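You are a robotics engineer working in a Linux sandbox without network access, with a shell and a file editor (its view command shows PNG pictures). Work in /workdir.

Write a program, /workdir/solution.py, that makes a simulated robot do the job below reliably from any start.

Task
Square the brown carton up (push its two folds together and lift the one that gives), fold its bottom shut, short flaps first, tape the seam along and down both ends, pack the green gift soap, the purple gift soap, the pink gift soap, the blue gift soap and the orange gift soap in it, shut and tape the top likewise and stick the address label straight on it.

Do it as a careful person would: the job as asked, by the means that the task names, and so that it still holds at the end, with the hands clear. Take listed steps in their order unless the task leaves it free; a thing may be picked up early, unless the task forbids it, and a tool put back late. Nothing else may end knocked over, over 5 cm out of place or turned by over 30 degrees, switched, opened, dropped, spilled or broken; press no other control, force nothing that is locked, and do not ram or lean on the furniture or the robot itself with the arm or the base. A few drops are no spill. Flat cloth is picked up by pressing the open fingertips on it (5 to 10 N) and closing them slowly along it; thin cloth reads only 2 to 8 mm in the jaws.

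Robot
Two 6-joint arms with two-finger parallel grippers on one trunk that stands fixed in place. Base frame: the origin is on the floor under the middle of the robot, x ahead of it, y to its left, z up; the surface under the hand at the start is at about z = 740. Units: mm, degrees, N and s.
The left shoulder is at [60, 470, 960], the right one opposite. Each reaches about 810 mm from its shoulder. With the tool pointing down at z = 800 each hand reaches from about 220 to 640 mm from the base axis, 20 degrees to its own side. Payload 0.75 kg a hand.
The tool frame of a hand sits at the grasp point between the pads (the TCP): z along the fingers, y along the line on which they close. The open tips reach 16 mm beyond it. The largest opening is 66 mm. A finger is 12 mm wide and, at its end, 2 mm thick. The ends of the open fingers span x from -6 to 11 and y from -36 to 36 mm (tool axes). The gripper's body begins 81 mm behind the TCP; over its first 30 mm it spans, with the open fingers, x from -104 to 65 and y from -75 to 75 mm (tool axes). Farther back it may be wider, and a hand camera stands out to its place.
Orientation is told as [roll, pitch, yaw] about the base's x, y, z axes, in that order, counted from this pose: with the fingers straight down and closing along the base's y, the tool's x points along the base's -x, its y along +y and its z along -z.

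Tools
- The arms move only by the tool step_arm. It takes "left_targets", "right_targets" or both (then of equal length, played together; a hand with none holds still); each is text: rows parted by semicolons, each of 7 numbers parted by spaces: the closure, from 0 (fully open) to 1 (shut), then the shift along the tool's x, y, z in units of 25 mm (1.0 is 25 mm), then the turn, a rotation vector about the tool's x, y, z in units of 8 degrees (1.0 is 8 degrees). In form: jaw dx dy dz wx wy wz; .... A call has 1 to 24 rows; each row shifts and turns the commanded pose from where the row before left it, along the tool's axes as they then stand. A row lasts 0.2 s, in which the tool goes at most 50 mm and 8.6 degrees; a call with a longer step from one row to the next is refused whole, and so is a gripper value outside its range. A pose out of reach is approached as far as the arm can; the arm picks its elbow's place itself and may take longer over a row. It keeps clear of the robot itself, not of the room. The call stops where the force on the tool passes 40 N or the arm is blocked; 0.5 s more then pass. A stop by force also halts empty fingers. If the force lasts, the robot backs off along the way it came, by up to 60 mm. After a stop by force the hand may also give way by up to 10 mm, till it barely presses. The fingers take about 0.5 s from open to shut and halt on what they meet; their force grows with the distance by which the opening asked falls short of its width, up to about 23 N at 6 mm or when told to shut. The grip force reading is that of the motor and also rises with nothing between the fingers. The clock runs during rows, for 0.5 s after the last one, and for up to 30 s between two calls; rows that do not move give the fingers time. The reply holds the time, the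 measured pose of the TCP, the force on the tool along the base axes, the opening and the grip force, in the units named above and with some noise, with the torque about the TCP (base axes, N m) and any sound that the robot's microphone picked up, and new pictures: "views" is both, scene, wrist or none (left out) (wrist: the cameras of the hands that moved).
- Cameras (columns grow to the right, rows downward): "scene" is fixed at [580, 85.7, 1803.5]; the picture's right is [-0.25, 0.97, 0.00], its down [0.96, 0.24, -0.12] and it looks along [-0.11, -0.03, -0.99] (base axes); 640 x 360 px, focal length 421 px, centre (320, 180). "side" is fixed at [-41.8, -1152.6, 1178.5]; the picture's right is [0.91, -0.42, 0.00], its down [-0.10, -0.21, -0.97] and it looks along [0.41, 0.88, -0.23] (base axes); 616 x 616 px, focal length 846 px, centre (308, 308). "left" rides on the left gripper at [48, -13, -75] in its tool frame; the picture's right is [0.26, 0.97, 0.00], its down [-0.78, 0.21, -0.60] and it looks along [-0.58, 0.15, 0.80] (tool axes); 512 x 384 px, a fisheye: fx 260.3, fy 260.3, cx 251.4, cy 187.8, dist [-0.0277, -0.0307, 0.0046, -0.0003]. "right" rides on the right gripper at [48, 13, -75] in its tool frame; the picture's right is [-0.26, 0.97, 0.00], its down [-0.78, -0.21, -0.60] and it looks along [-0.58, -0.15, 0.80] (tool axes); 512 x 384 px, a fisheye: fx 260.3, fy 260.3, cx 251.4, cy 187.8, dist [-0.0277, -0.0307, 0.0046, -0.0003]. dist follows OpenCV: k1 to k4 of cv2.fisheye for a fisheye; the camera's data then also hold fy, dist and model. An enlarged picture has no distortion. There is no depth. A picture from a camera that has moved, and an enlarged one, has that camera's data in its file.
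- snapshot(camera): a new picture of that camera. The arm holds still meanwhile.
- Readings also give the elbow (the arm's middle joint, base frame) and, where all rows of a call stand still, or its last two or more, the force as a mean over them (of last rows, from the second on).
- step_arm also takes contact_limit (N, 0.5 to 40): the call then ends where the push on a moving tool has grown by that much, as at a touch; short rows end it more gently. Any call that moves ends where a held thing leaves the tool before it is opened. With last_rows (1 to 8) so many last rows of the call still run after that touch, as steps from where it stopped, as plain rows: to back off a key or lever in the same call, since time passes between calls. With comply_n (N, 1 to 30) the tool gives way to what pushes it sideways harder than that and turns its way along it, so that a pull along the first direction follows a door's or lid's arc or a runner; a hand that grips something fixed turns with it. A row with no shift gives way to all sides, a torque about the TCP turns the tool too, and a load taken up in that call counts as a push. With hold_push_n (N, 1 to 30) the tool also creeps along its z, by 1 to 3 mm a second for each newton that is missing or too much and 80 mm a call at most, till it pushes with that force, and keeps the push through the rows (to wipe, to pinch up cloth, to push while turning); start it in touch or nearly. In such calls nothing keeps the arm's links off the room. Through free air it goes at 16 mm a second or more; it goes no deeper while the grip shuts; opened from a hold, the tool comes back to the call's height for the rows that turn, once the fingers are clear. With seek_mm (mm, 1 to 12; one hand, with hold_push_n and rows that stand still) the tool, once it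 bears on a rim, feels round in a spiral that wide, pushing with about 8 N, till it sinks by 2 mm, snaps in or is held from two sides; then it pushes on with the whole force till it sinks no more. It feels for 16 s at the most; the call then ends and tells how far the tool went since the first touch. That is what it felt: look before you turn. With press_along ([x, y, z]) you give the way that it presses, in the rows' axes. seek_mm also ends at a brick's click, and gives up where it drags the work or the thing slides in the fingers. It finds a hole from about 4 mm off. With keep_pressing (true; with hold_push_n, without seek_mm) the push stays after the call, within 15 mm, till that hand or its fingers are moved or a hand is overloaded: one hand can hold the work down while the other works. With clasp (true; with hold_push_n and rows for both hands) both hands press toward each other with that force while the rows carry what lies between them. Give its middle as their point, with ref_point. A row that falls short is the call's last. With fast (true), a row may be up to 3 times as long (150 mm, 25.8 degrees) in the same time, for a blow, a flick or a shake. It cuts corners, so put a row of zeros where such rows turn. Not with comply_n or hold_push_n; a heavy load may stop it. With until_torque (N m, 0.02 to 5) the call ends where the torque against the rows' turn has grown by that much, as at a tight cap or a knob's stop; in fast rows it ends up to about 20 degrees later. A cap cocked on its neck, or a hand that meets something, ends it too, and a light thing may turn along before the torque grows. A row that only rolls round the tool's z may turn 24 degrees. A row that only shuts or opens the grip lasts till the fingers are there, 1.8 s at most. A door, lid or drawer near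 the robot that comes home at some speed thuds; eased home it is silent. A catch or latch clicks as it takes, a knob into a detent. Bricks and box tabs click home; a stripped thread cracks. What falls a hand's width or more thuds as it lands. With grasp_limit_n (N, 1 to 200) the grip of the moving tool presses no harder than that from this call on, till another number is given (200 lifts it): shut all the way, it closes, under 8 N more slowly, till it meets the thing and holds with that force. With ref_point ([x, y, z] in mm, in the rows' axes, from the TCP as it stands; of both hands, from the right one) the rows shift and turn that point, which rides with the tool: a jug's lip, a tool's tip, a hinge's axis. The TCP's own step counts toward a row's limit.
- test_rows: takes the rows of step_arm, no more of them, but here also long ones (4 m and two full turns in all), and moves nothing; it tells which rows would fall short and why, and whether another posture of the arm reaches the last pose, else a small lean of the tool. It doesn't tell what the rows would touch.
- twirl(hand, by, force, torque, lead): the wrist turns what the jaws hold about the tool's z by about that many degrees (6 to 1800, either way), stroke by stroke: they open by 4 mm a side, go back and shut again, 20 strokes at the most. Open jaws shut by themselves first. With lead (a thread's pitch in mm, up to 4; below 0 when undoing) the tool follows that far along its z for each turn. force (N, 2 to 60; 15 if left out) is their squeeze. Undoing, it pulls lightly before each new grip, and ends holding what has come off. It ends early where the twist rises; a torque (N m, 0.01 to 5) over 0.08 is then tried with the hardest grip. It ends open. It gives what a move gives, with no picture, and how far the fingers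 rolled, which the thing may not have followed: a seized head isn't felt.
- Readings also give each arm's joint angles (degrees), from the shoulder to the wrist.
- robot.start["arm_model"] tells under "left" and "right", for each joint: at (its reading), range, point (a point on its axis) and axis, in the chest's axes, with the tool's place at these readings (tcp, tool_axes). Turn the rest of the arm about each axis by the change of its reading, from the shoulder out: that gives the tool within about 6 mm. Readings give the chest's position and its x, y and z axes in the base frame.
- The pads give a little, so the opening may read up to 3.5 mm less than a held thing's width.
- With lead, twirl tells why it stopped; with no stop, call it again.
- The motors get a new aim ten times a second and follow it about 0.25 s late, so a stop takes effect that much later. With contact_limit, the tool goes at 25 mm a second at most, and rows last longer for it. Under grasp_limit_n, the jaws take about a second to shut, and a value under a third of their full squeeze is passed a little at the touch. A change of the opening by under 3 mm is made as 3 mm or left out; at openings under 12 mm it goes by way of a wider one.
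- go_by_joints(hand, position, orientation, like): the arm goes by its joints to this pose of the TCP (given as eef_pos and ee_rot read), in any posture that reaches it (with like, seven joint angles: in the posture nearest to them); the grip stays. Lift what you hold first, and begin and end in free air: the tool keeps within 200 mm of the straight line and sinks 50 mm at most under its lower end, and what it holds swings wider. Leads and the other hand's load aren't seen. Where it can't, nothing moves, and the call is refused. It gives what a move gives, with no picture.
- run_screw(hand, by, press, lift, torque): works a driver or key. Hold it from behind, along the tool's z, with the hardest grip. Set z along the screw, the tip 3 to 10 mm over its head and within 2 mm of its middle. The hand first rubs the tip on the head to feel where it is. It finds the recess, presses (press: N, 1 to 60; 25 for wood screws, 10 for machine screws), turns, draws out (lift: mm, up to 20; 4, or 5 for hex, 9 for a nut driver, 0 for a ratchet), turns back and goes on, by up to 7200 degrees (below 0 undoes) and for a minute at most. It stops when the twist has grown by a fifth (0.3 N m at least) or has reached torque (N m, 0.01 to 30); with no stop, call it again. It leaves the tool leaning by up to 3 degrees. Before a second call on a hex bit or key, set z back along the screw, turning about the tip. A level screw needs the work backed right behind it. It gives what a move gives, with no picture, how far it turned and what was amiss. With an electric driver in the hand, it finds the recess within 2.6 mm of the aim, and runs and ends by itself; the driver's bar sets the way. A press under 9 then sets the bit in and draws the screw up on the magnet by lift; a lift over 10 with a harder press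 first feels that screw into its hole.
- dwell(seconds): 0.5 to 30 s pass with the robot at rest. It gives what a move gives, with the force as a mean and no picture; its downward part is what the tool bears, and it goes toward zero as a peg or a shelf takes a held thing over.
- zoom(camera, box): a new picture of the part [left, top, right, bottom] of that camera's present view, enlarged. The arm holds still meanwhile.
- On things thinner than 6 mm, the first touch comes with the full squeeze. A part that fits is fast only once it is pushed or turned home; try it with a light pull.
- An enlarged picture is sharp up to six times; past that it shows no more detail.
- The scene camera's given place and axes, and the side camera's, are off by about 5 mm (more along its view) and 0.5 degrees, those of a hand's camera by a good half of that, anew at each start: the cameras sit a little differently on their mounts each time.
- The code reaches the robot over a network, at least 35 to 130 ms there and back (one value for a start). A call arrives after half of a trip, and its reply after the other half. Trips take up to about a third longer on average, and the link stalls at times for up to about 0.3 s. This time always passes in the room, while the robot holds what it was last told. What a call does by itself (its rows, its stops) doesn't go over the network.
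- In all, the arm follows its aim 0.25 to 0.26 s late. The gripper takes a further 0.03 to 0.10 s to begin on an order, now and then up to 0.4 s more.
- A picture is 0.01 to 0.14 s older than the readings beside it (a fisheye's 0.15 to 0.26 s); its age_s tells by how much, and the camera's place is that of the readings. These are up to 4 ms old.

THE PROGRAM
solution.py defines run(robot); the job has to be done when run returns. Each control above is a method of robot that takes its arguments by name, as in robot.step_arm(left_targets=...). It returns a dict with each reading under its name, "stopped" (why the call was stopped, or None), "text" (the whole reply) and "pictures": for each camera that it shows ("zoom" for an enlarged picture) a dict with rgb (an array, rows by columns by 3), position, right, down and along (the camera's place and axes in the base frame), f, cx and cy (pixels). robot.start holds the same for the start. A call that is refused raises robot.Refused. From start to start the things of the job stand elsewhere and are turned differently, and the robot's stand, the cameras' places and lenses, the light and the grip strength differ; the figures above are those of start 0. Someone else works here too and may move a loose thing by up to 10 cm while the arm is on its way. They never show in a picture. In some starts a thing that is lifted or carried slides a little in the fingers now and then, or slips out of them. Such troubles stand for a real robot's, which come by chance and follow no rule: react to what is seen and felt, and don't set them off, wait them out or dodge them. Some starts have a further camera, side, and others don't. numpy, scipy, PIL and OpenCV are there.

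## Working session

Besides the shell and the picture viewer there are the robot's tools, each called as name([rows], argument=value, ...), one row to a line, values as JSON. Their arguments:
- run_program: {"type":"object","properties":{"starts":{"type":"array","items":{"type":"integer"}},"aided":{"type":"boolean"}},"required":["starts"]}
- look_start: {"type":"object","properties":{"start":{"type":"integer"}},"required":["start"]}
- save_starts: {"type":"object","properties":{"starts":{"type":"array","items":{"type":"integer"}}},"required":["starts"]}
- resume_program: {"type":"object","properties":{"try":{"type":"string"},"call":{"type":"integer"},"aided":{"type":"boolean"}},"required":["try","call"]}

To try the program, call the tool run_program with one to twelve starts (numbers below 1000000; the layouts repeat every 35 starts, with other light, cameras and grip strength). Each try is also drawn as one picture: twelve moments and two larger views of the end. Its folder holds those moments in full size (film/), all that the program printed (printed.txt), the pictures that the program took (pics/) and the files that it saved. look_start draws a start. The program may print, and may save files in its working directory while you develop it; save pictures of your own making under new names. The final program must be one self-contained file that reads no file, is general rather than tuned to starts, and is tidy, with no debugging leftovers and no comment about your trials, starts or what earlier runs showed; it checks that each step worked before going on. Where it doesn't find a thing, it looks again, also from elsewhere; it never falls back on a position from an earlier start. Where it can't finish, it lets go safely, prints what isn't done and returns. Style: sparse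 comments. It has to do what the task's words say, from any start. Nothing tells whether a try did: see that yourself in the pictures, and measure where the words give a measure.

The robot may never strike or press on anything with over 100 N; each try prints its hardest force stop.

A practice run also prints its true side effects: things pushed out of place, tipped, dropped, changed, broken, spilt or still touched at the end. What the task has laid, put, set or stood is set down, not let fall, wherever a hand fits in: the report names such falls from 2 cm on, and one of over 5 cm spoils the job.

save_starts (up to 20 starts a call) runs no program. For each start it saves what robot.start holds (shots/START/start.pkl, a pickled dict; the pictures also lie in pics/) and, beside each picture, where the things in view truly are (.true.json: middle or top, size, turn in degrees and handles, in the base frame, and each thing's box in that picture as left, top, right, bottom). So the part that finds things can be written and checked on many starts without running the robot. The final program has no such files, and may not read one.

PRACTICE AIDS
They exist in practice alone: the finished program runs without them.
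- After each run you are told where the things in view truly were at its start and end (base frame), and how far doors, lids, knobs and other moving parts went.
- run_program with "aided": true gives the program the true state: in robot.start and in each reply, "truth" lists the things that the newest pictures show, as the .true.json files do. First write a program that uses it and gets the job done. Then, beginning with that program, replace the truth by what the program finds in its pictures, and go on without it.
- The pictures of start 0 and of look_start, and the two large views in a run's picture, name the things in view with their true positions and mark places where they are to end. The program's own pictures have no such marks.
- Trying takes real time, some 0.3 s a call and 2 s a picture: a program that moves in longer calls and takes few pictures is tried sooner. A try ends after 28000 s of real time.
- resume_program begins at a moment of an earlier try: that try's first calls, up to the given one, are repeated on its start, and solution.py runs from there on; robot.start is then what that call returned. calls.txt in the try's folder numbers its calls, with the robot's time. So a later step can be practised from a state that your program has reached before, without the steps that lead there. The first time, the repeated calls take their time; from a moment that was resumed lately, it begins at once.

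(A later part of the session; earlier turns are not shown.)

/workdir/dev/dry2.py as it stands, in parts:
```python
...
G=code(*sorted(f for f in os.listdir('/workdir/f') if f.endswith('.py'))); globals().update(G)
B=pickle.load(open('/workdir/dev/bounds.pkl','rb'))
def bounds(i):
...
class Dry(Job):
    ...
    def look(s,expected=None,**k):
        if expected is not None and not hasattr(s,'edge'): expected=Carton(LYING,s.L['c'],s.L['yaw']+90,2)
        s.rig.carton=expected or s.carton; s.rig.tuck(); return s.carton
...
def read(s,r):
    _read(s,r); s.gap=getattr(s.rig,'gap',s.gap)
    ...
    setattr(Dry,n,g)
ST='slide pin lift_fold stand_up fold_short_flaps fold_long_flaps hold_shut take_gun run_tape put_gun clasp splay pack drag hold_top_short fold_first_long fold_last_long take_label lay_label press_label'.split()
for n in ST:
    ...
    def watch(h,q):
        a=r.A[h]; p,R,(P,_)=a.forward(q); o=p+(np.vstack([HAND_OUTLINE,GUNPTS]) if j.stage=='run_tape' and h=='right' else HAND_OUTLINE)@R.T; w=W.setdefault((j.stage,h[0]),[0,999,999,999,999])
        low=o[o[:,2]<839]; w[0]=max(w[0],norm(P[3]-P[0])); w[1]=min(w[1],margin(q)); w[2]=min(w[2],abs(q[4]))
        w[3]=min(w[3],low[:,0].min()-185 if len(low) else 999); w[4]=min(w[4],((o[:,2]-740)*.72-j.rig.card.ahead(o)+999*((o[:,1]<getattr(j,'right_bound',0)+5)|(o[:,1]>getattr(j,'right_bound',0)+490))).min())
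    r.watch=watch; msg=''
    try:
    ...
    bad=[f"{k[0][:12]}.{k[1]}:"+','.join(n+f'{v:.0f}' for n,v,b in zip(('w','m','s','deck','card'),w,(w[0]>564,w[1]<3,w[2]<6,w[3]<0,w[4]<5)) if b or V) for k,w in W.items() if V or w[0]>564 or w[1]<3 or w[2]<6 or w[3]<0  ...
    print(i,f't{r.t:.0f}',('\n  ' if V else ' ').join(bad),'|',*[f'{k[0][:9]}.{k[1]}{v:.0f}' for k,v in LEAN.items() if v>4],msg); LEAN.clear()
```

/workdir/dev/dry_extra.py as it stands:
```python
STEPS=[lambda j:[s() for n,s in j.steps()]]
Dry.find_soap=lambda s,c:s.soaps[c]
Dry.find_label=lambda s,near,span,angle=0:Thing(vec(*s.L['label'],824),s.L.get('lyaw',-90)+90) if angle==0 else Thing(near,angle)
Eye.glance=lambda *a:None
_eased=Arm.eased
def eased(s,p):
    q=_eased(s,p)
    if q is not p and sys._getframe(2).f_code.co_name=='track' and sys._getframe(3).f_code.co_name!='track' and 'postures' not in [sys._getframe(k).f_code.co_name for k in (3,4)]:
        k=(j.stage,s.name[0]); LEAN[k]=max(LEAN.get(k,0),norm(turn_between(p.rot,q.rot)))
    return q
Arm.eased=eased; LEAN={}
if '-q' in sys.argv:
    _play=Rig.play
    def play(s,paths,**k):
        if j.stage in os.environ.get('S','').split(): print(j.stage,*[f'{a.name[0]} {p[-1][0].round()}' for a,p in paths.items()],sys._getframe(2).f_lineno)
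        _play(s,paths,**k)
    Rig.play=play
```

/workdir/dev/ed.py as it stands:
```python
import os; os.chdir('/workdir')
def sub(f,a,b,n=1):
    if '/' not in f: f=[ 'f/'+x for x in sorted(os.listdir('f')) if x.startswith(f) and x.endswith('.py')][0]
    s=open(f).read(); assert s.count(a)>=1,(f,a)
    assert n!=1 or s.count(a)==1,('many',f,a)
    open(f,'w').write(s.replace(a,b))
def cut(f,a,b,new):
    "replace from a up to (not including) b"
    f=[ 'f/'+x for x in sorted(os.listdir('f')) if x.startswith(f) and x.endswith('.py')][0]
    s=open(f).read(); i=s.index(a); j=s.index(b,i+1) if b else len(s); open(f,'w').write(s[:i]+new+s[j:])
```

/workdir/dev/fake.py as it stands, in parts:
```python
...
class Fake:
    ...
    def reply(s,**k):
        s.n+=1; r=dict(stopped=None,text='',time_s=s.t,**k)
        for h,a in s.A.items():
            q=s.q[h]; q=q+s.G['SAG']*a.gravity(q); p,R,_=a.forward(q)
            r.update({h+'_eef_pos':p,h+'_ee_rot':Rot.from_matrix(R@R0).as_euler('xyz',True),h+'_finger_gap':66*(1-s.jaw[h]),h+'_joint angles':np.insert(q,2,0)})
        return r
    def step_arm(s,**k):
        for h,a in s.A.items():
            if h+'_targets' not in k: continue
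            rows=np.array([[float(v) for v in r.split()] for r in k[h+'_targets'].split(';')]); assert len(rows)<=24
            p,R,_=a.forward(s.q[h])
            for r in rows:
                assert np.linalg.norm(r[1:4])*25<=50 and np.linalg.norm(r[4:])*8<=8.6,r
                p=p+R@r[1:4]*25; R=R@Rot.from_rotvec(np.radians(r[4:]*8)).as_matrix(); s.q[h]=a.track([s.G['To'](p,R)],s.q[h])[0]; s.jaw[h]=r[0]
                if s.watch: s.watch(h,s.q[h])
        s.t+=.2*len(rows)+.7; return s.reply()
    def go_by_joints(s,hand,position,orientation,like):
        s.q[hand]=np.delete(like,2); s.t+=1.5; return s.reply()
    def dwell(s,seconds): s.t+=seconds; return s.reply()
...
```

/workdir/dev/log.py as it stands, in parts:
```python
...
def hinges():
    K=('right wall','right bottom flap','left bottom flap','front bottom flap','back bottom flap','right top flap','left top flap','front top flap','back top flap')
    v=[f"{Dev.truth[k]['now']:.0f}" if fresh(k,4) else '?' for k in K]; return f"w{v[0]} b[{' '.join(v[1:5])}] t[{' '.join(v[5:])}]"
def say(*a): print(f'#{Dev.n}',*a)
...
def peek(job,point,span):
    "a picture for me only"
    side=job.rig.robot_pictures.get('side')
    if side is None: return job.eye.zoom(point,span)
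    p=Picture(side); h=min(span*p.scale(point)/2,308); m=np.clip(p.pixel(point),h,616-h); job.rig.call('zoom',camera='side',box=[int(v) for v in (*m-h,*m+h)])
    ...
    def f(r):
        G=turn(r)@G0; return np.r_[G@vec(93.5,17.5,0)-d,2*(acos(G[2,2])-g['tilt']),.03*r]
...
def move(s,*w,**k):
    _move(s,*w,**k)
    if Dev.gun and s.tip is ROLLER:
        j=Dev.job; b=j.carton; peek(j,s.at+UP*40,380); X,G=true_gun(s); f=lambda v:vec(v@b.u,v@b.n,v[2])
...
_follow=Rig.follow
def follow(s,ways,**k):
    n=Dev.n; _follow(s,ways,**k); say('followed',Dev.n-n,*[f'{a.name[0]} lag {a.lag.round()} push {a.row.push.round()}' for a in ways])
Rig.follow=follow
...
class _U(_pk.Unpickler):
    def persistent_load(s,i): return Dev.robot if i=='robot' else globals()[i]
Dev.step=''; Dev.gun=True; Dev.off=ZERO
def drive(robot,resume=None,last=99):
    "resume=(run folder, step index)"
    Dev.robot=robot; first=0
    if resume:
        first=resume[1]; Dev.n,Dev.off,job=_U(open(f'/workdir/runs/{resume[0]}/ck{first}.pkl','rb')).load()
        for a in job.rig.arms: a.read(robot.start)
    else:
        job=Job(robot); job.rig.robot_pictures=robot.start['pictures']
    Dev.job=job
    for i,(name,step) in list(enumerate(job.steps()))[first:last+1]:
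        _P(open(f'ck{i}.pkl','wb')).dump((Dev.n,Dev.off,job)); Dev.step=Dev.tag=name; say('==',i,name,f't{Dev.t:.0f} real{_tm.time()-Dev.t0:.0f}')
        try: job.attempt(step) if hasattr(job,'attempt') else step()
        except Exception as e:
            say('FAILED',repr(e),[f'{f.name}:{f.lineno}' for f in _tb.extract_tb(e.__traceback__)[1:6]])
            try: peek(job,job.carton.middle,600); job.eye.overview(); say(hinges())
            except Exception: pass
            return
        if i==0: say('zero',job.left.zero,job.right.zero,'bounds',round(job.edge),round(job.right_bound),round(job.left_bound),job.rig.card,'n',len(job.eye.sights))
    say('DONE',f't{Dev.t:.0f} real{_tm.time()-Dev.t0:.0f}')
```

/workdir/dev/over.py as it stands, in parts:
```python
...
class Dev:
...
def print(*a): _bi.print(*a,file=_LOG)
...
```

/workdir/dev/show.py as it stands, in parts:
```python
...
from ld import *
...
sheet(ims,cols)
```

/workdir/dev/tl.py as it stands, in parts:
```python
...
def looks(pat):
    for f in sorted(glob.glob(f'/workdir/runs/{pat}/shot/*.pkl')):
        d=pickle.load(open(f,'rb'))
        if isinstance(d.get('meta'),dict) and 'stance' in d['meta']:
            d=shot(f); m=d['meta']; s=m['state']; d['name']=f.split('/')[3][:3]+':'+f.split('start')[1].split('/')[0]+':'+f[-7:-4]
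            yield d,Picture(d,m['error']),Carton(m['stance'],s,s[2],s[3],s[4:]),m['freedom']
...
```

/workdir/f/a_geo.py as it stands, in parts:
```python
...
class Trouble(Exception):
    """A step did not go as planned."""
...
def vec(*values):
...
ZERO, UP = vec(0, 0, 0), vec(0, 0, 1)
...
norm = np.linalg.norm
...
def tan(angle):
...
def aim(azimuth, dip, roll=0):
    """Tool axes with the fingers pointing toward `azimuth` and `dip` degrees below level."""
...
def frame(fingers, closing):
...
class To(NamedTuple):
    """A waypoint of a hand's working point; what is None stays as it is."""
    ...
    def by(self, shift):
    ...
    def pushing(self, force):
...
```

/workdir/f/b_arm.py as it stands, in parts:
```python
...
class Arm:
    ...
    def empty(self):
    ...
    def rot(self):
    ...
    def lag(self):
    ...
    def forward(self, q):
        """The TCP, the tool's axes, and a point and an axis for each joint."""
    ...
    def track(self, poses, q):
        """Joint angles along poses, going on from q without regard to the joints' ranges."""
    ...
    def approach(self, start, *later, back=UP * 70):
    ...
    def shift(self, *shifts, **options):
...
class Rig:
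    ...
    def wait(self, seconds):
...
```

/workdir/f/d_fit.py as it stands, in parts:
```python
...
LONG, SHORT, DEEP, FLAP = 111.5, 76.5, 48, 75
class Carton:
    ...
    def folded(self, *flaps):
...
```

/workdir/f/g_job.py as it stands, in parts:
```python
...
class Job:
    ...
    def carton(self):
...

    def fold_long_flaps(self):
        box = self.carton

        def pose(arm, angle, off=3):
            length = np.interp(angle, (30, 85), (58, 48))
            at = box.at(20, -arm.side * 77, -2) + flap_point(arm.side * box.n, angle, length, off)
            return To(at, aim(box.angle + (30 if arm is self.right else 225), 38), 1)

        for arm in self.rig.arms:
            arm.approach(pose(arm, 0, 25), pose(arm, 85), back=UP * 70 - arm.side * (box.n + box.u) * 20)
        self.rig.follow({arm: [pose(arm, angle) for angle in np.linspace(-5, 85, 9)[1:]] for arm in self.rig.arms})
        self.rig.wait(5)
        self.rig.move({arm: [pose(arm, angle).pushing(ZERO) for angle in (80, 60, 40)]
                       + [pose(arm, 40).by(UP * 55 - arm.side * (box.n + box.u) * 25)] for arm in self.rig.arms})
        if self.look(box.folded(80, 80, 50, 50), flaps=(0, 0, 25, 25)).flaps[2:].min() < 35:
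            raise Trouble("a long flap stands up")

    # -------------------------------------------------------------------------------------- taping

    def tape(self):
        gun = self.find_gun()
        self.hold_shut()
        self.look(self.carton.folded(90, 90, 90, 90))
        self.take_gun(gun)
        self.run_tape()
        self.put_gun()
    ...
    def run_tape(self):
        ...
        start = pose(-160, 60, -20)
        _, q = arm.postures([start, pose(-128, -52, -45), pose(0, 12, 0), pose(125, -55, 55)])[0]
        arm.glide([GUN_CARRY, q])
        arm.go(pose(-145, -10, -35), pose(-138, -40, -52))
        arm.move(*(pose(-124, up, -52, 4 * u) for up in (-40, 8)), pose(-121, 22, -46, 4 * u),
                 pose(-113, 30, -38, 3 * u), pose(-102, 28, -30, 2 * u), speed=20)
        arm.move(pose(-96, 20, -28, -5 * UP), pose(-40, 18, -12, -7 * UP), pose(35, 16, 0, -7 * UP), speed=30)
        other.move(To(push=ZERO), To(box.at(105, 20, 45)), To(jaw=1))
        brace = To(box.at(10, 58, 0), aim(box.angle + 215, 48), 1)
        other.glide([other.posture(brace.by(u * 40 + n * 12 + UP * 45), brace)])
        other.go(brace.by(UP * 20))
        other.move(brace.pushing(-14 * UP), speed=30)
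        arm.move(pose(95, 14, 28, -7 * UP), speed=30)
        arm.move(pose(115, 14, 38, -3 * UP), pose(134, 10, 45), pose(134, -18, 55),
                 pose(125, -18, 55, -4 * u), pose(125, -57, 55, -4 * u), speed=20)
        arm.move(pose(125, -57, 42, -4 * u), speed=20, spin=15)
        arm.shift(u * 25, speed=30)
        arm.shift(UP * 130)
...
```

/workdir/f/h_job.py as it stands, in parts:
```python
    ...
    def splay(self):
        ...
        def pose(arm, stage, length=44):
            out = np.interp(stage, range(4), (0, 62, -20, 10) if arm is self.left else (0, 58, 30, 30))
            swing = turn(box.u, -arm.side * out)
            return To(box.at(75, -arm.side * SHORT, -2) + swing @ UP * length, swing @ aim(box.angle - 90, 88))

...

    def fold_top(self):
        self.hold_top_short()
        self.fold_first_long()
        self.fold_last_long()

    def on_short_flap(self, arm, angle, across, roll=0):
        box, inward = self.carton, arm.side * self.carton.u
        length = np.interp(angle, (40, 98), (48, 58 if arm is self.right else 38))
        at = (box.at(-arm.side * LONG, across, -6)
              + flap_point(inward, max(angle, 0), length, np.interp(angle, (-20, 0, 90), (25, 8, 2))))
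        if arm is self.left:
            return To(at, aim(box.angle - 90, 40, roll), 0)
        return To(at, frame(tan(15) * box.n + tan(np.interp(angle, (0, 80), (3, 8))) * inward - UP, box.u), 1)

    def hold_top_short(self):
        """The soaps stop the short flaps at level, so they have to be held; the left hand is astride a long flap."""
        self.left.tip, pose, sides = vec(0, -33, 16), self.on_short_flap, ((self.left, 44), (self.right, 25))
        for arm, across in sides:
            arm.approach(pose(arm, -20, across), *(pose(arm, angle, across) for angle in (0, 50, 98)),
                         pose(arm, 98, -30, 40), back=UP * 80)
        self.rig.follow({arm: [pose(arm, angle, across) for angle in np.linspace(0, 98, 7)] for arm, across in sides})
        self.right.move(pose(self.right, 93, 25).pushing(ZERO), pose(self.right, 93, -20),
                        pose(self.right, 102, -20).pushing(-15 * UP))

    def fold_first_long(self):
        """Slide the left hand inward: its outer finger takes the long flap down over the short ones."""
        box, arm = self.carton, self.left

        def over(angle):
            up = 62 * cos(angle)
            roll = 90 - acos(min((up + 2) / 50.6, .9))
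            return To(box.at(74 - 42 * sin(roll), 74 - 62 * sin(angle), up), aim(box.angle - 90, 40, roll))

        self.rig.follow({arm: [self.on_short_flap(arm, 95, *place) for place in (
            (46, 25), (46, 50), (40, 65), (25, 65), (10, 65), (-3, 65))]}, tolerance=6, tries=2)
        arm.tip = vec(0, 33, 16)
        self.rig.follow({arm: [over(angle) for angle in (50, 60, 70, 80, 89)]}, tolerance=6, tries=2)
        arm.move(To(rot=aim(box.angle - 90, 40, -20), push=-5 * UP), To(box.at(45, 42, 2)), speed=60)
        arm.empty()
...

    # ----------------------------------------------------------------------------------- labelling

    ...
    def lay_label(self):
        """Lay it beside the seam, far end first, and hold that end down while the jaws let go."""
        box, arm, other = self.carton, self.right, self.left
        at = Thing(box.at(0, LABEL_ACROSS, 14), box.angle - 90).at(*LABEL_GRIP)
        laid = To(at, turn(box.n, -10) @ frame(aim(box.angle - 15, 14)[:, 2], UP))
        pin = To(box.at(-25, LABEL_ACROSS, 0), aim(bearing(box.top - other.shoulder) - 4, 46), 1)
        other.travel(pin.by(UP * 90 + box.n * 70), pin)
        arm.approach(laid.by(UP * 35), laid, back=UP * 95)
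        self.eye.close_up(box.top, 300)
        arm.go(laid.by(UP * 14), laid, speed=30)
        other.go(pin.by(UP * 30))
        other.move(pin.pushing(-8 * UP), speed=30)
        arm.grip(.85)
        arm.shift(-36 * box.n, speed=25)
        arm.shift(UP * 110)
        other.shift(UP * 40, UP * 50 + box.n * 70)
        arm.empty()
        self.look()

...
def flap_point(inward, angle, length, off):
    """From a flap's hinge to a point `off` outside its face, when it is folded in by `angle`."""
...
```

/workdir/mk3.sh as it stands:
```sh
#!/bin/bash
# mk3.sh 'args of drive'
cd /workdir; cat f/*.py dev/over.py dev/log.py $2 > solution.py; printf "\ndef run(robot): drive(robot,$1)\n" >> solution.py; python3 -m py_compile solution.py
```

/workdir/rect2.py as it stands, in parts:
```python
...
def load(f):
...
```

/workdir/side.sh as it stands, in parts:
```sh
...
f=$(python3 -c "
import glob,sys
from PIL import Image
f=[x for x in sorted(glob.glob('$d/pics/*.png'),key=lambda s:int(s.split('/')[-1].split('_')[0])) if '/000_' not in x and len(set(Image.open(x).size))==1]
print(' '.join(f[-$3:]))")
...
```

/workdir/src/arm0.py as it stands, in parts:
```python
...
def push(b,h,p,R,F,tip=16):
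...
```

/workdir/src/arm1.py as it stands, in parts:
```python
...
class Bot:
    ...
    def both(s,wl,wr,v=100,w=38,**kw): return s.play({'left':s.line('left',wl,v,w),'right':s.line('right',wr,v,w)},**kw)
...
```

```bash
cd /workdir; cat > /tmp/e1.py <<'E'
import sys; sys.path.insert(0,'/workdir/dev')
from ed import *
cut('h_job','    def fold_top(self):','    # ----------------------------------------------------------------------------------- labelling','''    def fold_top(self):
        """The soaps stop the short flaps at level, so they have to be held until a long flap is over them."""
        box, left, right, pose = self.carton, self.left, self.right, self.on_long_flap
        if box.flaps[2] < 25:
            self.hold_short_flaps()
            left.approach(pose(left, -32, 50, 22), pose(left, 85, 50), back=UP * 70)
            self.rig.follow({left: [pose(left, angle, 50) for angle in np.linspace(-30, 72, 8)]})
            right.shift(right.rot[:, 2] * -40, UP * 110 - box.n * 40)
            right.empty()
        else:
            left.approach(pose(left, 35, 50, 15), pose(left, 85, 50), back=UP * 70)
        self.rig.follow({left: [pose(left, 72, 50), pose(left, 86, 50)]})
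        left.move(self.brace().by(UP * 3).pushing(-3 * UP), self.brace().pushing(-16 * UP), speed=60)
        right.approach(pose(right, -32, off=22), pose(right, 85), back=UP * 70 - box.u * 20)
        self.rig.follow({right: [pose(right, angle) for angle in np.linspace(-30, 86, 9)]})
        self.leave_long_flaps()

    def hold_short_flaps(self):
        """Each hand folds one in; then the right hand's open fingers wedge between the two."""
        box, left, right = self.carton, self.left, self.right

        def pose(arm, angle):
            length = np.interp(angle, (40, 100), (48, 56 if arm is right else 42))
            at = (box.at(-arm.side * LONG, -10, -6)
                  + flap_point(arm.side * box.u, max(angle, 0), length, np.interp(angle, (-20, 0, 90), (25, 8, 2))))
            if arm is left:
                return To(at, aim(box.angle - 90, 52), 1)
            return To(at, frame(tan(15) * box.n - UP, box.u), 0)

        right.tip = vec(0, -33, 16)
        for arm in self.rig.arms:
            arm.approach(pose(arm, -20), pose(arm, 50), pose(arm, 100), back=UP * 80)
        self.rig.follow({arm: [pose(arm, angle) for angle in np.linspace(0, 100, 7)] for arm in self.rig.arms})
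        self.rig.follow({right: [To(box.at(along, -10, -18)) for along in (-44, -34)]}, tolerance=3)
        right.move(To(box.at(-34, -10, -26), push=-14 * UP))
        left.move(pose(left, 80).pushing(ZERO), To(box.at(125, 0, 60)), To(box.at(150, 30, 100)))

''')
cut('g_job','    def fold_long_flaps(self):','    # -------------------------------------------------------------------------------------- taping','''    def on_long_flap(self, arm, angle, along=20, off=3):
        box, length = self.carton, np.interp(angle, (30, 85), (58, 48))
        at = box.at(along, -arm.side * SHORT, -2) + flap_point(arm.side * box.n, angle, length, off)
        return To(at, aim(box.angle + (30 if arm is self.right else 225), 38), 1)

    def fold_long_flaps(self):
        box, pose = self.carton, self.on_long_flap
        for arm in self.rig.arms:
            arm.approach(pose(arm, 0, off=25), pose(arm, 85), back=UP * 70 - arm.side * (box.n + box.u) * 20)
        self.rig.follow({arm: [pose(arm, angle) for angle in np.linspace(-5, 85, 9)[1:]] for arm in self.rig.arms})
        self.leave_long_flaps()

    def leave_long_flaps(self):
        """After a while, so that they take a set."""
        box, pose = self.carton, self.on_long_flap
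        self.rig.wait(5)
        self.rig.move({arm: [pose(arm, angle).pushing(ZERO) for angle in (80, 60, 40)]
                       + [pose(arm, 40).by(UP * 55 - arm.side * (box.n + box.u) * 25)] for arm in self.rig.arms})
        if self.look(box.folded(85, 85, 52, 52), flaps=(0, 0, 25, 25)).flaps[2:].min() < 35:
            raise Trouble("a long flap stands up")

    def brace(self):
        """Where the left hand holds the shut carton, beside the seam."""
        return To(self.carton.at(10, 58, 0), aim(self.carton.angle + 215, 48), 1)

''')
sub('g_job','''        brace = To(box.at(10, 58, 0), aim(box.angle + 215, 48), 1)
''','''        brace = self.brace()
''')
E
python3 /tmp/e1.py
cat >> dev/dry_extra.py <<'E'
def _cloud():
    P=[]
    def box(x,y,z):
        g=np.array(np.meshgrid(*[np.linspace(a,b,max(2,int((b-a)/14)+1)) for a,b in (x,y,z)])).reshape(3,-1).T
        P.append(g[((g==[x[0],y[0],z[0]])|(g==[x[1],y[1],z[1]])).any(axis=1)])
    box((-28,28),(-75,75),(-98,-73)); box((45,65),(-25,25),(-90,-70)); box((-110,-60),(-25,25),(-138,-96)); box((-32,32),(-32,32),(-200,-98))
    return np.vstack(P)
CLOUD=_cloud()
def hand_cloud(a,q,jaw):
    p,R,_=a.forward(q); g=33*(1-jaw)
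    F=[(sx*x,sy*(g+y),z) for z,x,y in ((16,5,2),(5,9,8),(-5,12,13),(-20,17,19),(-35,22,25),(-50,30,25),(-70,30,25)) for sx in (-1,0,1) for sy in (-1,1)]
    return p+np.vstack([CLOUD,F])@R.T
NEAR={}
def hands_apart(r,stage):
    c=[hand_cloud(r.A[h],r.q[h],r.jaw[h]) for h in ('left','right')]
    if norm(c[0].mean(0)-c[1].mean(0))<400:
        from scipy.spatial.distance import cdist
        NEAR[stage]=min(NEAR.get(stage,999),cdist(*c).min())
E
python3 - <<'E'
import sys; sys.path.insert(0,'/workdir/dev')
from ed import *
sub('dev/dry2.py','hold_top_short fold_first_long fold_last_long','hold_short_flaps fold_top')
sub('dev/dry2.py',"if v>4],msg); LEAN.clear()","if v>4],'| near',*[f'{k[:11]}{v:.0f}' for k,v in NEAR.items() if v<30],msg); LEAN.clear(); NEAR.clear()")
sub('dev/dry2.py',"r.watch=watch;","r.watch=watch; r.both=lambda:hands_apart(r,j.stage);")
s=open('dev/fake.py').read()
a=s.index("    def step_arm"); b=s.index("    def go_by_joints")
s=s[:a]+'''    def step_arm(s,**k):
        T={h:np.array([[float(v) for v in r.split()] for r in k[h+'_targets'].split(';')]) for h in s.A if h+'_targets' in k}; P={h:s.A[h].forward(s.q[h])[:2] for h in T}
        n=len(list(T.values())[0]); assert n<=24
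        for i in range(n):
            for h in T:
                a=s.A[h]; r=T[h][i]; p,R=P[h]
                assert np.linalg.norm(r[1:4])*25<=50 and np.linalg.norm(r[4:])*8<=8.6,r
                p=p+R@r[1:4]*25; R=R@Rot.from_rotvec(np.radians(r[4:]*8)).as_matrix(); s.q[h]=a.track([s.G['To'](p,R)],s.q[h])[0]; s.jaw[h]=r[0]; P[h]=p,R
                if s.watch: s.watch(h,s.q[h])
            s.both()
        s.t+=.2*n+.7; return s.reply()
'''+s[b:]
open('dev/fake.py','w').write(s)
E
cd dev; python3 dry2.py 20 30 33 19 5
```

```text
20 t890  | | near lift_fold15 fold_short_25 splay3 hold_short_9 fold_top25 lay_label5 
30 t888  | | near lift_fold15 fold_short_21 splay3 hold_short_9 fold_top25 lay_label5 
33 t875  | | near lift_fold17 fold_short_17 splay10 hold_short_9 fold_top25 lay_label3 
19 t873  | | near lift_fold16 fold_short_18 splay5 hold_short_9 fold_top25 lay_label3 
5 t887  | | near lift_fold15 fold_short_23 splay3 hold_short_9 fold_top25 lay_label2 
```

```bash
cd /workdir; python3 - <<'E'
import sys; sys.path.insert(0,'/workdir/dev')
from ed import *
sub('dev/dry_extra.py',"        NEAR[stage]=min(NEAR.get(stage,999),cdist(*c).min())","""        D=cdist(*c)
        if D.min()<NEAR.get(stage,999):
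            NEAR[stage]=D.min(); ix=np.unravel_index(D.argmin(),D.shape); WHERE[stage]=[((c[k][ix[k]]-r.A[h].forward(r.q[h])[0])@r.A[h].forward(r.q[h])[1]).round() for k,h in enumerate(('left','right'))]+[sys._getframe(7).f_lineno]
WHERE={}""")
sub('dev/dry2.py',"LEAN.clear(); NEAR.clear()","'-w' in sys.argv and print(*[(k,v) for k,v in WHERE.items() if NEAR[k]<30],sep='\\n'); LEAN.clear(); NEAR.clear()")
sub('h_job',"box.at(75, -arm.side * SHORT, -2) + swing","box.at(42 + arm.side * 33, -arm.side * SHORT, -2) + swing")
E
cd dev; python3 dry2.py -w 20
```

```text
20 t888  | | near lift_fold15 fold_short_25 splay10 hold_short_9 fold_top25 lay_label5 
('lift_fold', [array([-28.,  75., -73.]), array([ 22., -58., -35.]), 1046])
('fold_short_flaps', [array([-14., -75., -73.]), array([-28.,  75., -73.]), 1096])
('splay', [array([ 28., -75., -98.]), array([-28.,  75., -73.]), 379])
('hold_short_flaps', [array([-22., -25., -35.]), array([ -0.,  75., -73.]), 1412])
('fold_top', [array([-110.,   25.,  -96.]), array([-110.,   25., -124.]), 387])
('lay_label', [array([-14., -75., -73.]), array([ 5., -7., 16.]), 387])
```

```bash
cd /workdir; python3 - <<'E'
import sys; sys.path.insert(0,'/workdir/dev')
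from ed import *
sub('h_job',"(48, 56 if arm is right else 42)","(48, 56 if arm is right else 38)")
sub('h_job',"aim(box.angle - 90, 52), 1)","aim(box.angle - 90, 47), 1)")
sub('h_job',"        left.move(pose(left, 80).pushing(ZERO), To(box.at(125, 0, 60)), To(box.at(150, 30, 100)))\n","        left.shift(box.u * 55 + UP * 55, box.n * 30 + UP * 60)\n")
sub('h_job',"""        arm.shift(UP * 110)
        other.shift(UP * 40, UP * 50 + box.n * 70)
""","""        other.shift(UP * 40, UP * 50 + box.n * 110)
        arm.shift(UP * 110)
""")
sub('dev/log.py',"    n=Dev.n; _follow(s,ways,**k); say('followed',Dev.n-n,*[f'{a.name[0]} lag {a.lag.round()} push {a.row.push.round()}' for a in ways])","""    n=Dev.n; _follow(s,ways,**k); b=s.carton; f=lambda v:vec(v@b.u,v@b.n,v[2]).round()
    if Dev.peek: peek(Dev.job,b.top+UP*30,420)
    say('followed',Dev.n-n,*[f'{a.name[0]} at {f(a.at-b.top)} lag {f(a.lag)} push {f(a.row.push)}' for a in ways],*([hinges()] if Dev.peek else []))""")
sub('dev/log.py',"Dev.step='';","Dev.peek=False; Dev.step='';")
sub('dev/log.py',"def drive(robot,resume=None,last=99):","def drive(robot,resume=None,last=99,peeks=False):")
sub('dev/log.py',"    Dev.robot=robot; first=0\n","    Dev.robot=robot; first=0; Dev.peek=peeks\n")
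sub('dev/log.py',"""        first=resume[1]; Dev.n,Dev.off,job=_U(open(f'/workdir/runs/{resume[0]}/ck{first}.pkl','rb')).load()
""","""        import glob
        first=resume[1]; Dev.n,Dev.off,job=_U(open(glob.glob(f"/workdir/runs/{resume[0]}_start{_os.getcwd().split('_start')[1]}/ck{first}.pkl")[0],'rb')).load()
""")
E
cd dev; python3 dry2.py -w 20; cd ..; ./mk3.sh "resume=('107',15),peeks=True"
```

```text
20 t888  | | near lift_fold15 fold_short_25 splay10 hold_short_23 fold_top25 lay_label10 
('lift_fold', [array([-28.,  75., -73.]), array([ 22., -58., -35.]), 1046])
('fold_short_flaps', [array([-14., -75., -73.]), array([-28.,  75., -73.]), 1096])
('splay', [array([ 28., -75., -98.]), array([-28.,  75., -73.]), 379])
('hold_short_flaps', [array([-30., -25., -50.]), array([ -0.,  75., -73.]), 1411])
('fold_top', [array([-110.,   25.,  -96.]), array([-110.,   25., -124.]), 387])
('lay_label', [array([ 28., -75., -73.]), array([ 17.,  24., -20.]), 32])
```

resume_program(try="107_start20", call=461, aided=true)

```text
start 20: the program ran to its end; ended at 1177 s after 188 calls; force stops 0; side effects: parcel label is still touched; picture: runs/108_start20/film.png
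truly, at the start (base frame, mm): brown carton middle [478.0, 74.0, 742.0], turned -85.0 degrees; green gift soap middle [615.0, 306.0, 764.0], turned 100.0 degrees; brown carton inside top [438.0, 70.0, 818.0], turned -85.0 degrees; purple gift soap middle [602.0, 415.0, 764.0], turned 93.0 degrees; pink gift soap middle [531.0, 296.0, 764.0], turned 95.0 degrees; blue gift soap middle [517.0, 405.0, 764.0], turned 102.0 degrees; orange gift soap middle [440.0, 340.0, 764.0], turned 99.0 degrees; address label middle [372.0, -438.0, 824.0], turned -89.0 degrees; brown carton back bottom flap middle [408.0, -83.0, 751.0], turned to 0.0 degrees (shut 90.0, open 0.0); brown carton right bottom flap middle [415.0, -118.0, 744.0], turned to -0.0 degrees (shut 90.0, open 0.0); brown carton front bottom flap middle [394.0, 66.0, 742.0], turned to 0.0 degrees (shut 90.0, open 0.0); brown carton back wall middle [491.0, -76.0, 751.0], turned to 178.0 degrees (shut 90.0, open 0.0); brown carton left bottom flap middle [395.0, 101.0, 748.0], turned to 0.0 degrees (shut 90.0, open 0.0); brown carton right wall middle [495.0, -111.0, 744.0], turned to 2.0 degrees (shut 90.0, open 0.0); soap board middle [524.0, 351.0, 744.0], turned 97.0 degrees; brown carton left wall middle [474.0, 109.0, 748.0], turned to 2.0 degrees (shut 90.0, open 0.0)
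truly, at the end (base frame, mm): brown carton middle [344.0, -156.0, 787.0], turned 138.0 degrees; green gift soap middle [428.0, -159.0, 762.0], turned 46.0 degrees; brown carton inside top [396.0, -100.0, 748.0], turned 138.0 degrees; purple gift soap middle [334.0, -66.0, 762.0], turned 46.0 degrees; pink gift soap middle [381.0, -111.0, 758.0], turned 46.0 degrees; blue gift soap middle [420.0, -151.0, 792.0], turned 46.0 degrees; orange gift soap middle [341.0, -80.0, 792.0], turned 49.0 degrees; address label middle [192.0, -667.0, 1047.0], turned -80.0 degrees; label feeder middle [398.0, -437.0, 786.0], turned -89.0 degrees
truly, parts that move: brown carton back bottom flap turns from 90 (shut) to 0 (open) degrees: 0 at the start, -2.5 to 90.3 on the way, 90 at the end; brown carton right bottom flap turns from 90 (shut) to 0 (open) degrees: -0 at the start, -0 to 146.7 on the way, 89.7 at the end; brown carton front bottom flap turns from 90 (shut) to 0 (open) degrees: 0 at the start, -1.7 to 90.3 on the way, 90 at the end; brown carton back wall turns from 90 (shut) to 0 (open) degrees: 178 at the start, 45.5 to 178 on the way, 92.1 at the end; brown carton left bottom flap turns from 90 (shut) to 0 (open) degrees: 0 at the start, 0 to 148.8 on the way, 89.7 at the end; brown carton right wall turns from 90 (shut) to 0 (open) degrees: 2 at the start, 2 to 134.5 on the way, 87.9 at the end; brown carton left wall turns from 90 (shut) to 0 (open) degrees: 2 at the start, 2 to 134.5 on the way, 87.9 at the end; brown carton back top flap turns from 90 (shut) to 0 (open) degrees: 0 at the start, -59 to 90.3 on the way, 52.8 at the end
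```

```bash
cd /workdir; cut -c1-230 runs/108_start20/log.txt; cd dev; python3 show.py 4 .66 108:20:462-700
```

```text
#461 == 15 fold the top t0 real1066
#486 followed 18 l at [71. -7. -7.] lag [ 2. -3. -4.] push [  0.  -1. -14.] r at [-58. -10. -14.] lag [2. 0. 0.] push [ 0.  0. -2.] w88 b[90 90 90 ?] t[106 102 -29 -3]
#491 followed 5 r at [-30.  -9. -19.] lag [-4. -1.  1.] push [-1. -1.  1.] w88 b[90 ? 90 90] t[? 93 -29 -3]
#511 followed 14 l at [50. 26. 19.] lag [-0.  3. -3.] push [ 3. -4. -8.] w88 b[90 90 90 90] t[? 95 -29 75]
#517 followed 5 l at [50. 32.  7.] lag [ 0. -3. -2.] push [ 2.  2. -7.] w88 b[90 ? 90 90] t[? 90 -29 90]
#531 followed 11 r at [ 21. -27.   6.] lag [-1. -1. -1.] push [ 0. -4. -4.] w88 b[90 ? 90 90] t[90 90 90 90]
#536 look standi [ 386 -107   49   92   85   85   51   52] moved [  5 -10  -2] true-est [ 4.2 -0.5 -1. ] 2 w88 b[? ? 90 ?] t[89 89 52 53]
#536 == 16 tape the top t967 real1252
#547 followed 6 l at [90. -1. 10.] lag [ 2.  1. -5.] push [ 2.  1. -4.] w88 b[90 ? 90 90] t[90 90 84 86]
#548 end hold_shut lz840
#549 look standi [ 342 -168   48   92   90   90   90   90] moved [-44 -61  -1] true-est [47.9 60.6 -1. ] 3 w88 b[90 ? 90 90] t[90 90 89 90]
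#558 gap 23.0 lag [ 1.  -0.4  0.8]
#561 gap 21.7 lag [1.8 2.3 3.8]
#562 end take_gun lz840 rz880
#565 gun goal [-138.   -0.  -40.] read [-137.   -4.  -43.] true [-145.  -73.  -35.] tilt -52 cock 13 yaw -10
#570 gun goal [-102.    0.   28.] read [-91.   3.  31.] true [-99. -67.  35.] tilt -30 cock 13 yaw -7
#573 gun goal [35. -0. 16.] read [37. -9.  7.] true [ 37. -82.  12.] tilt -1 cock 10 yaw -0
#581 gun goal [95. -0. 14.] read [103. -17.  -1.] true [103. -97.   2.] tilt 26 cock 6 yaw 2
#584 gun goal [125.  -0. -57.] read [118.  -5. -53.] true [122. -91. -59.] tilt 54 cock 6 yaw 4
#586 gun goal [125.   0. -57.] read [118.  -3. -57.] true [123. -91. -61.] tilt 41 cock 6 yaw 3
#588 gun goal [150.   0. -57.] read [154.  -2. -59.] true [157. -90. -63.] tilt 40 cock 6 yaw 4
#590 gun goal [150.  -0.  73.] read [156.  -2.  70.] true [160. -91.  66.] tilt 39 cock 6 yaw 4
#597 gap 22.0 lag [ 0.5 -0.8 -0.6]
#600 end put_gun
#603 look standi [ 346 -179   47   92   90   90   90   90] moved [  4 -11  -1] true-est [47.5 81.5 -1. ] 3 w88 b[? ? ? ?] t[89 89 53 53]
#603 == 17 stick the label on t1091 real1535
#613 gap 1.5 lag [ 1.8 -0.7 -1. ]
#622 NOTE right hand out of reach, approached as far as the arm can: row 5 (row 5: the arm would meet the robot's body; short by 6.0 mm and 0.0 degrees)
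#626 NOTE right hand out of reach, approached as far as the arm can: row 1 (row 1: the arm would meet the robot's body; short by 5.0 mm and 0.0 degrees)
#634 NOTE right hand out of reach, approached as far as the arm can: row 1 (row 1: the arm would meet the robot's body; short by 5.0 mm and 0.0 degrees)
#640 look standi [ 358 -190   47   92   90   90   90   90] moved [ 12 -11   0] true-est [35.6 92.5 -1. ] 2 w? b[? 90 90 ?] t[89 89 53 53]
#647 FAILED Trouble('the label was not found') ['stick_label:1419', 'press_label:1455', 'find_label:952', 'find:590']
#649 w? b[? ? 90 ?] t[89 89 53 53]
```

View /workdir/v/a.png

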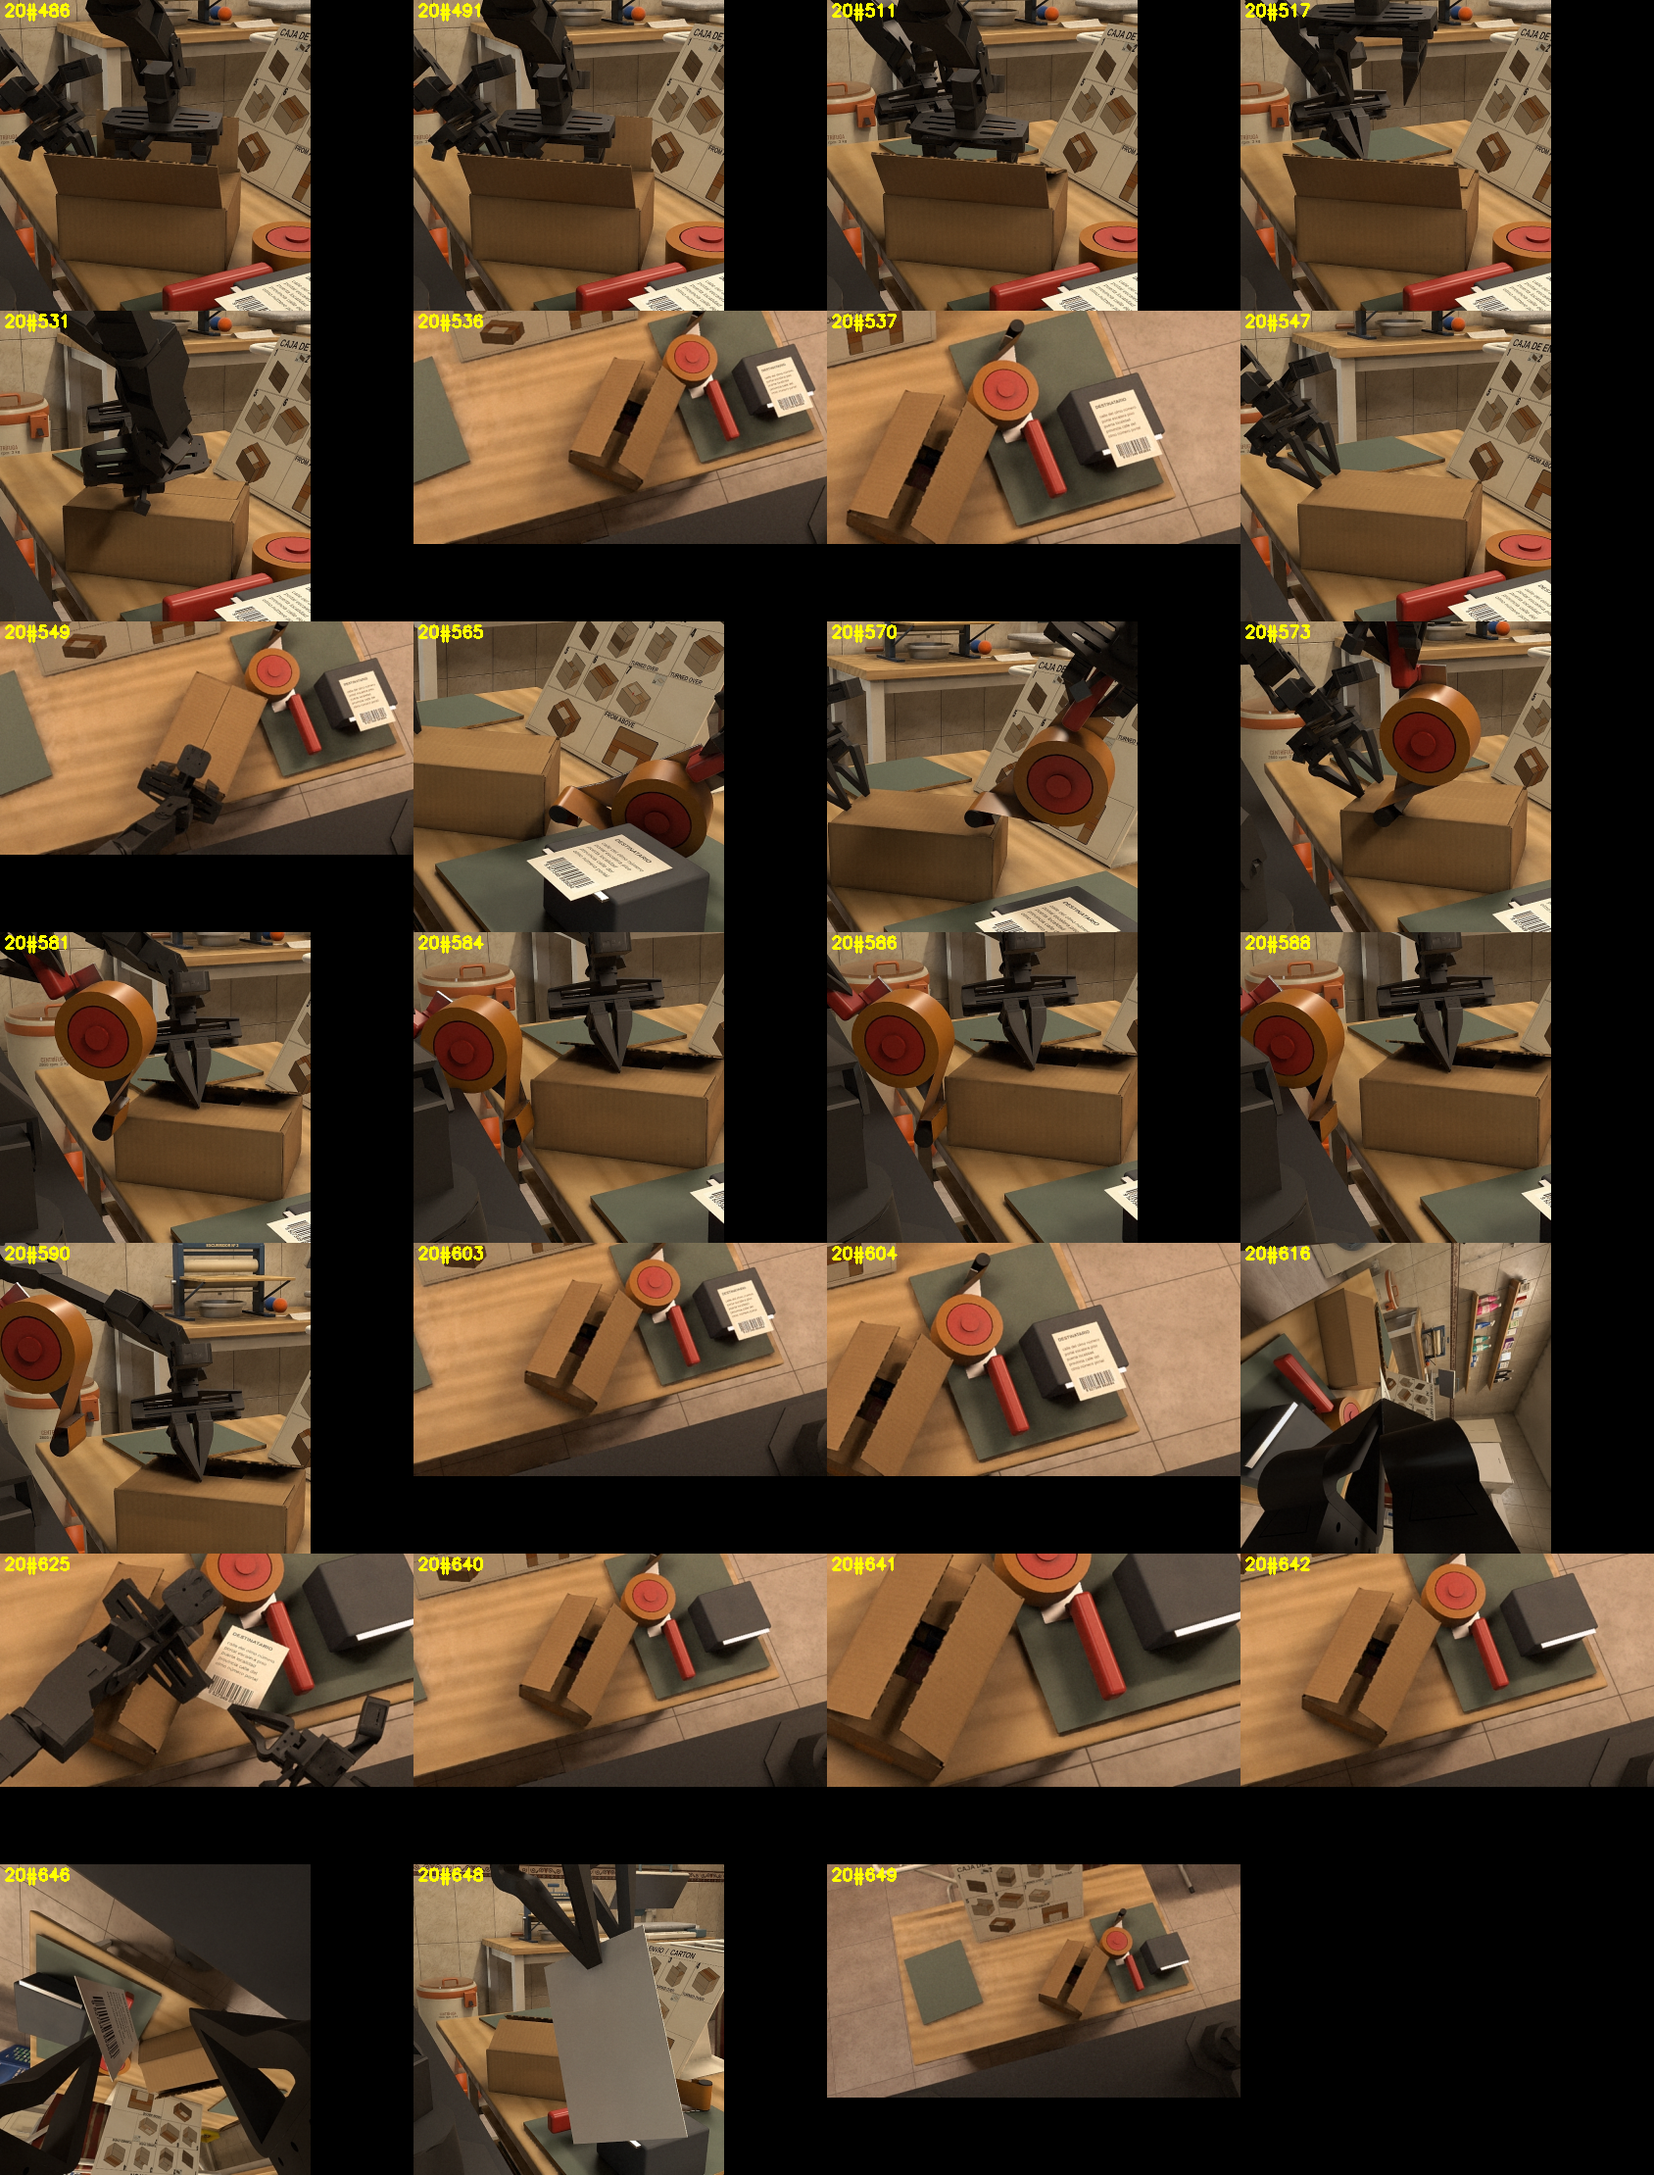

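```bash
cd /workdir/dev; cat ld.py tl.py; cat > mv.py <<'E'
from ld import *
for D in sorted(glob.glob('/workdir/runs/'+sys.argv[1])):
    last={}; out=[]
    for f in sorted(glob.glob(D+'/shot/*.pkl')):
        d=pickle.load(open(f,'rb'))
        for t in d.get('truth') or []:
            n=t['name']
            if ('soap' in n or 'gun' in n or 'label' in n or 'board' in n) and 'centre' in t:
                c=np.array(t['centre'])
                if n in last and np.linalg.norm(c-last[n])>6 and abs(c[2]-last[n][2])<4 and c[2]<830 and not ('gun' in n and 'tape' in d['tag']) and d['tag'].replace('look ','')[:4] not in('move','fold'): out.append(f"{f[-8:-4]} {d['tag']}: {n} {last[n].round()}->{c.round()}")
                last[n]=c
    print(D[14:],*out,sep='\n   ')
E
python3 mv.py '10[67]_*'
```

```text
import sys,glob,pickle,numpy as np,cv2
def code(*names):
    G={}
    exec(compile(''.join(open('/workdir/f/'+n).read() for n in names),'sol','exec'),G); return G
def shot(f):
    d=pickle.load(open(f,'rb')); d['rgb']=cv2.imdecode(d['png'],1)[...,::-1].copy(); d['file']=f; return d
def sheet(ims,cols,out='/workdir/v/a.png'):
    h=max(i.shape[0] for i in ims); w=max(i.shape[1] for i in ims); ims=[cv2.copyMakeBorder(i,0,h-i.shape[0],0,w-i.shape[1],0) for i in ims]
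    while len(ims)%cols: ims.append(ims[0]*0)
    cv2.imwrite(out,np.vstack([np.hstack(ims[i:i+cols]) for i in range(0,len(ims),cols)])[...,::-1])
np.set_printoptions(precision=1,suppress=True,linewidth=170)
def old(run,n):
    import json
    f=f'/workdir/runs/{run}_start20/pics/{n:03d}_zoom'; d=json.load(open(f+'.json')); d['rgb']=cv2.imread(f+'.png')[...,::-1].copy(); return d
def draw(G,pic,quads,im=None,col=(0,255,255),txt=None):
    im=pic.rgb.copy() if im is None else im; E=G['Edges'].__new__(G['Edges']); E.picture=pic
    a,b,t=E.visible(quads); c=quads.reshape(-1,3)
    for p in pic.pixel(c[a]+(c[b]-c[a])*t): cv2.circle(im,(int(round(p[0])),int(round(p[1]))),1,col,-1)
    if txt: cv2.putText(im,txt,(102,16),0,.55,(255,255,0),2)
    return im
def overviews():
    import json
    O={}
    for s in (30,5,13,22):
        f=f'/workdir/runs/104_start{s}/pics/'; n=sorted(glob.glob(f+'*scene.png'))[1][:-4]; d=json.load(open(n+'.json')); d['rgb']=cv2.imread(n+'.png')[...,::-1].copy(); O[s]=d
    for r in sorted(glob.glob('/workdir/runs/1*_start*')):
        for f in sorted(glob.glob(r+'/shot/000*.pkl')):
            d=shot(f)
            if d['camera']=='scene' and d['f']<500: O[int(r.split('start')[1])]=d; break
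    return O
import os; os.path.exists('/workdir/v/a.png') and os.remove('/workdir/v/a.png')
"offline test of the carton fits on saved look pictures"
from ld import *
import os,time
G=code('a_geo.py','b_arm.py','c_pic.py','d_fit.py','e_see.py'); globals().update(G)
def truth(d): return {t['name'].replace('brown carton ',''):t for t in d['truth'] or []}
def tmid(T):
    for a,b in (('brown carton','back wall'),('left wall','right wall')):
        if a in T and b in T: return (vec(*T[a]['centre'])+T[b]['centre'])/2
def looks(pat):
    for f in sorted(glob.glob(f'/workdir/runs/{pat}/shot/*.pkl')):
        d=pickle.load(open(f,'rb'))
        if isinstance(d.get('meta'),dict) and 'stance' in d['meta']:
            d=shot(f); m=d['meta']; s=m['state']; d['name']=f.split('/')[3][:3]+':'+f.split('start')[1].split('/')[0]+':'+f[-7:-4]
            yield d,Picture(d,m['error']),Carton(m['stance'],s,s[2],s[3],s[4:]),m['freedom']
if __name__=='__main__':
    for n in (309,313):
        T=truth(shot(f'/workdir/runs/107_start5/shot/{n:04d}.pkl')); print(n,{k[:5]:(v['centre'],v['yaw']) for k,v in T.items() if 'gift' in k})
    for d,p,e,fr in looks('107*'):
        if 'pack' in d['tag'] or e.corner<5: continue
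        E=Edges(p,e.middle); near,s=e.fitted(E,20,10,**fr); far,r=e.fitted(E,130,35); m=tmid(truth(d))
        print(d['name'],e.stance[:8],e.flaps.round(),'%.2f %.2f'%(s,r),(far.top-near.top)[:2].round(),'' if m is None else (m-near.middle)[:2].round())
106_start0
106_start1
106_start10
106_start18
106_start2
106_start24
106_start27
106_start28
106_start31
106_start32
106_start33
106_start6
107_start13
107_start20
   0396 pack the pink soap: purple gift soap [325.  19. 763.]->[318.  18. 763.]
107_start30
   0359 pack the pink soap: green gift soap [432.  15. 762.]->[439.  14. 762.]
107_start33
107_start5
   0316 pack the green soap: green gift soap [394. 383. 764.]->[423. 369. 766.]
```

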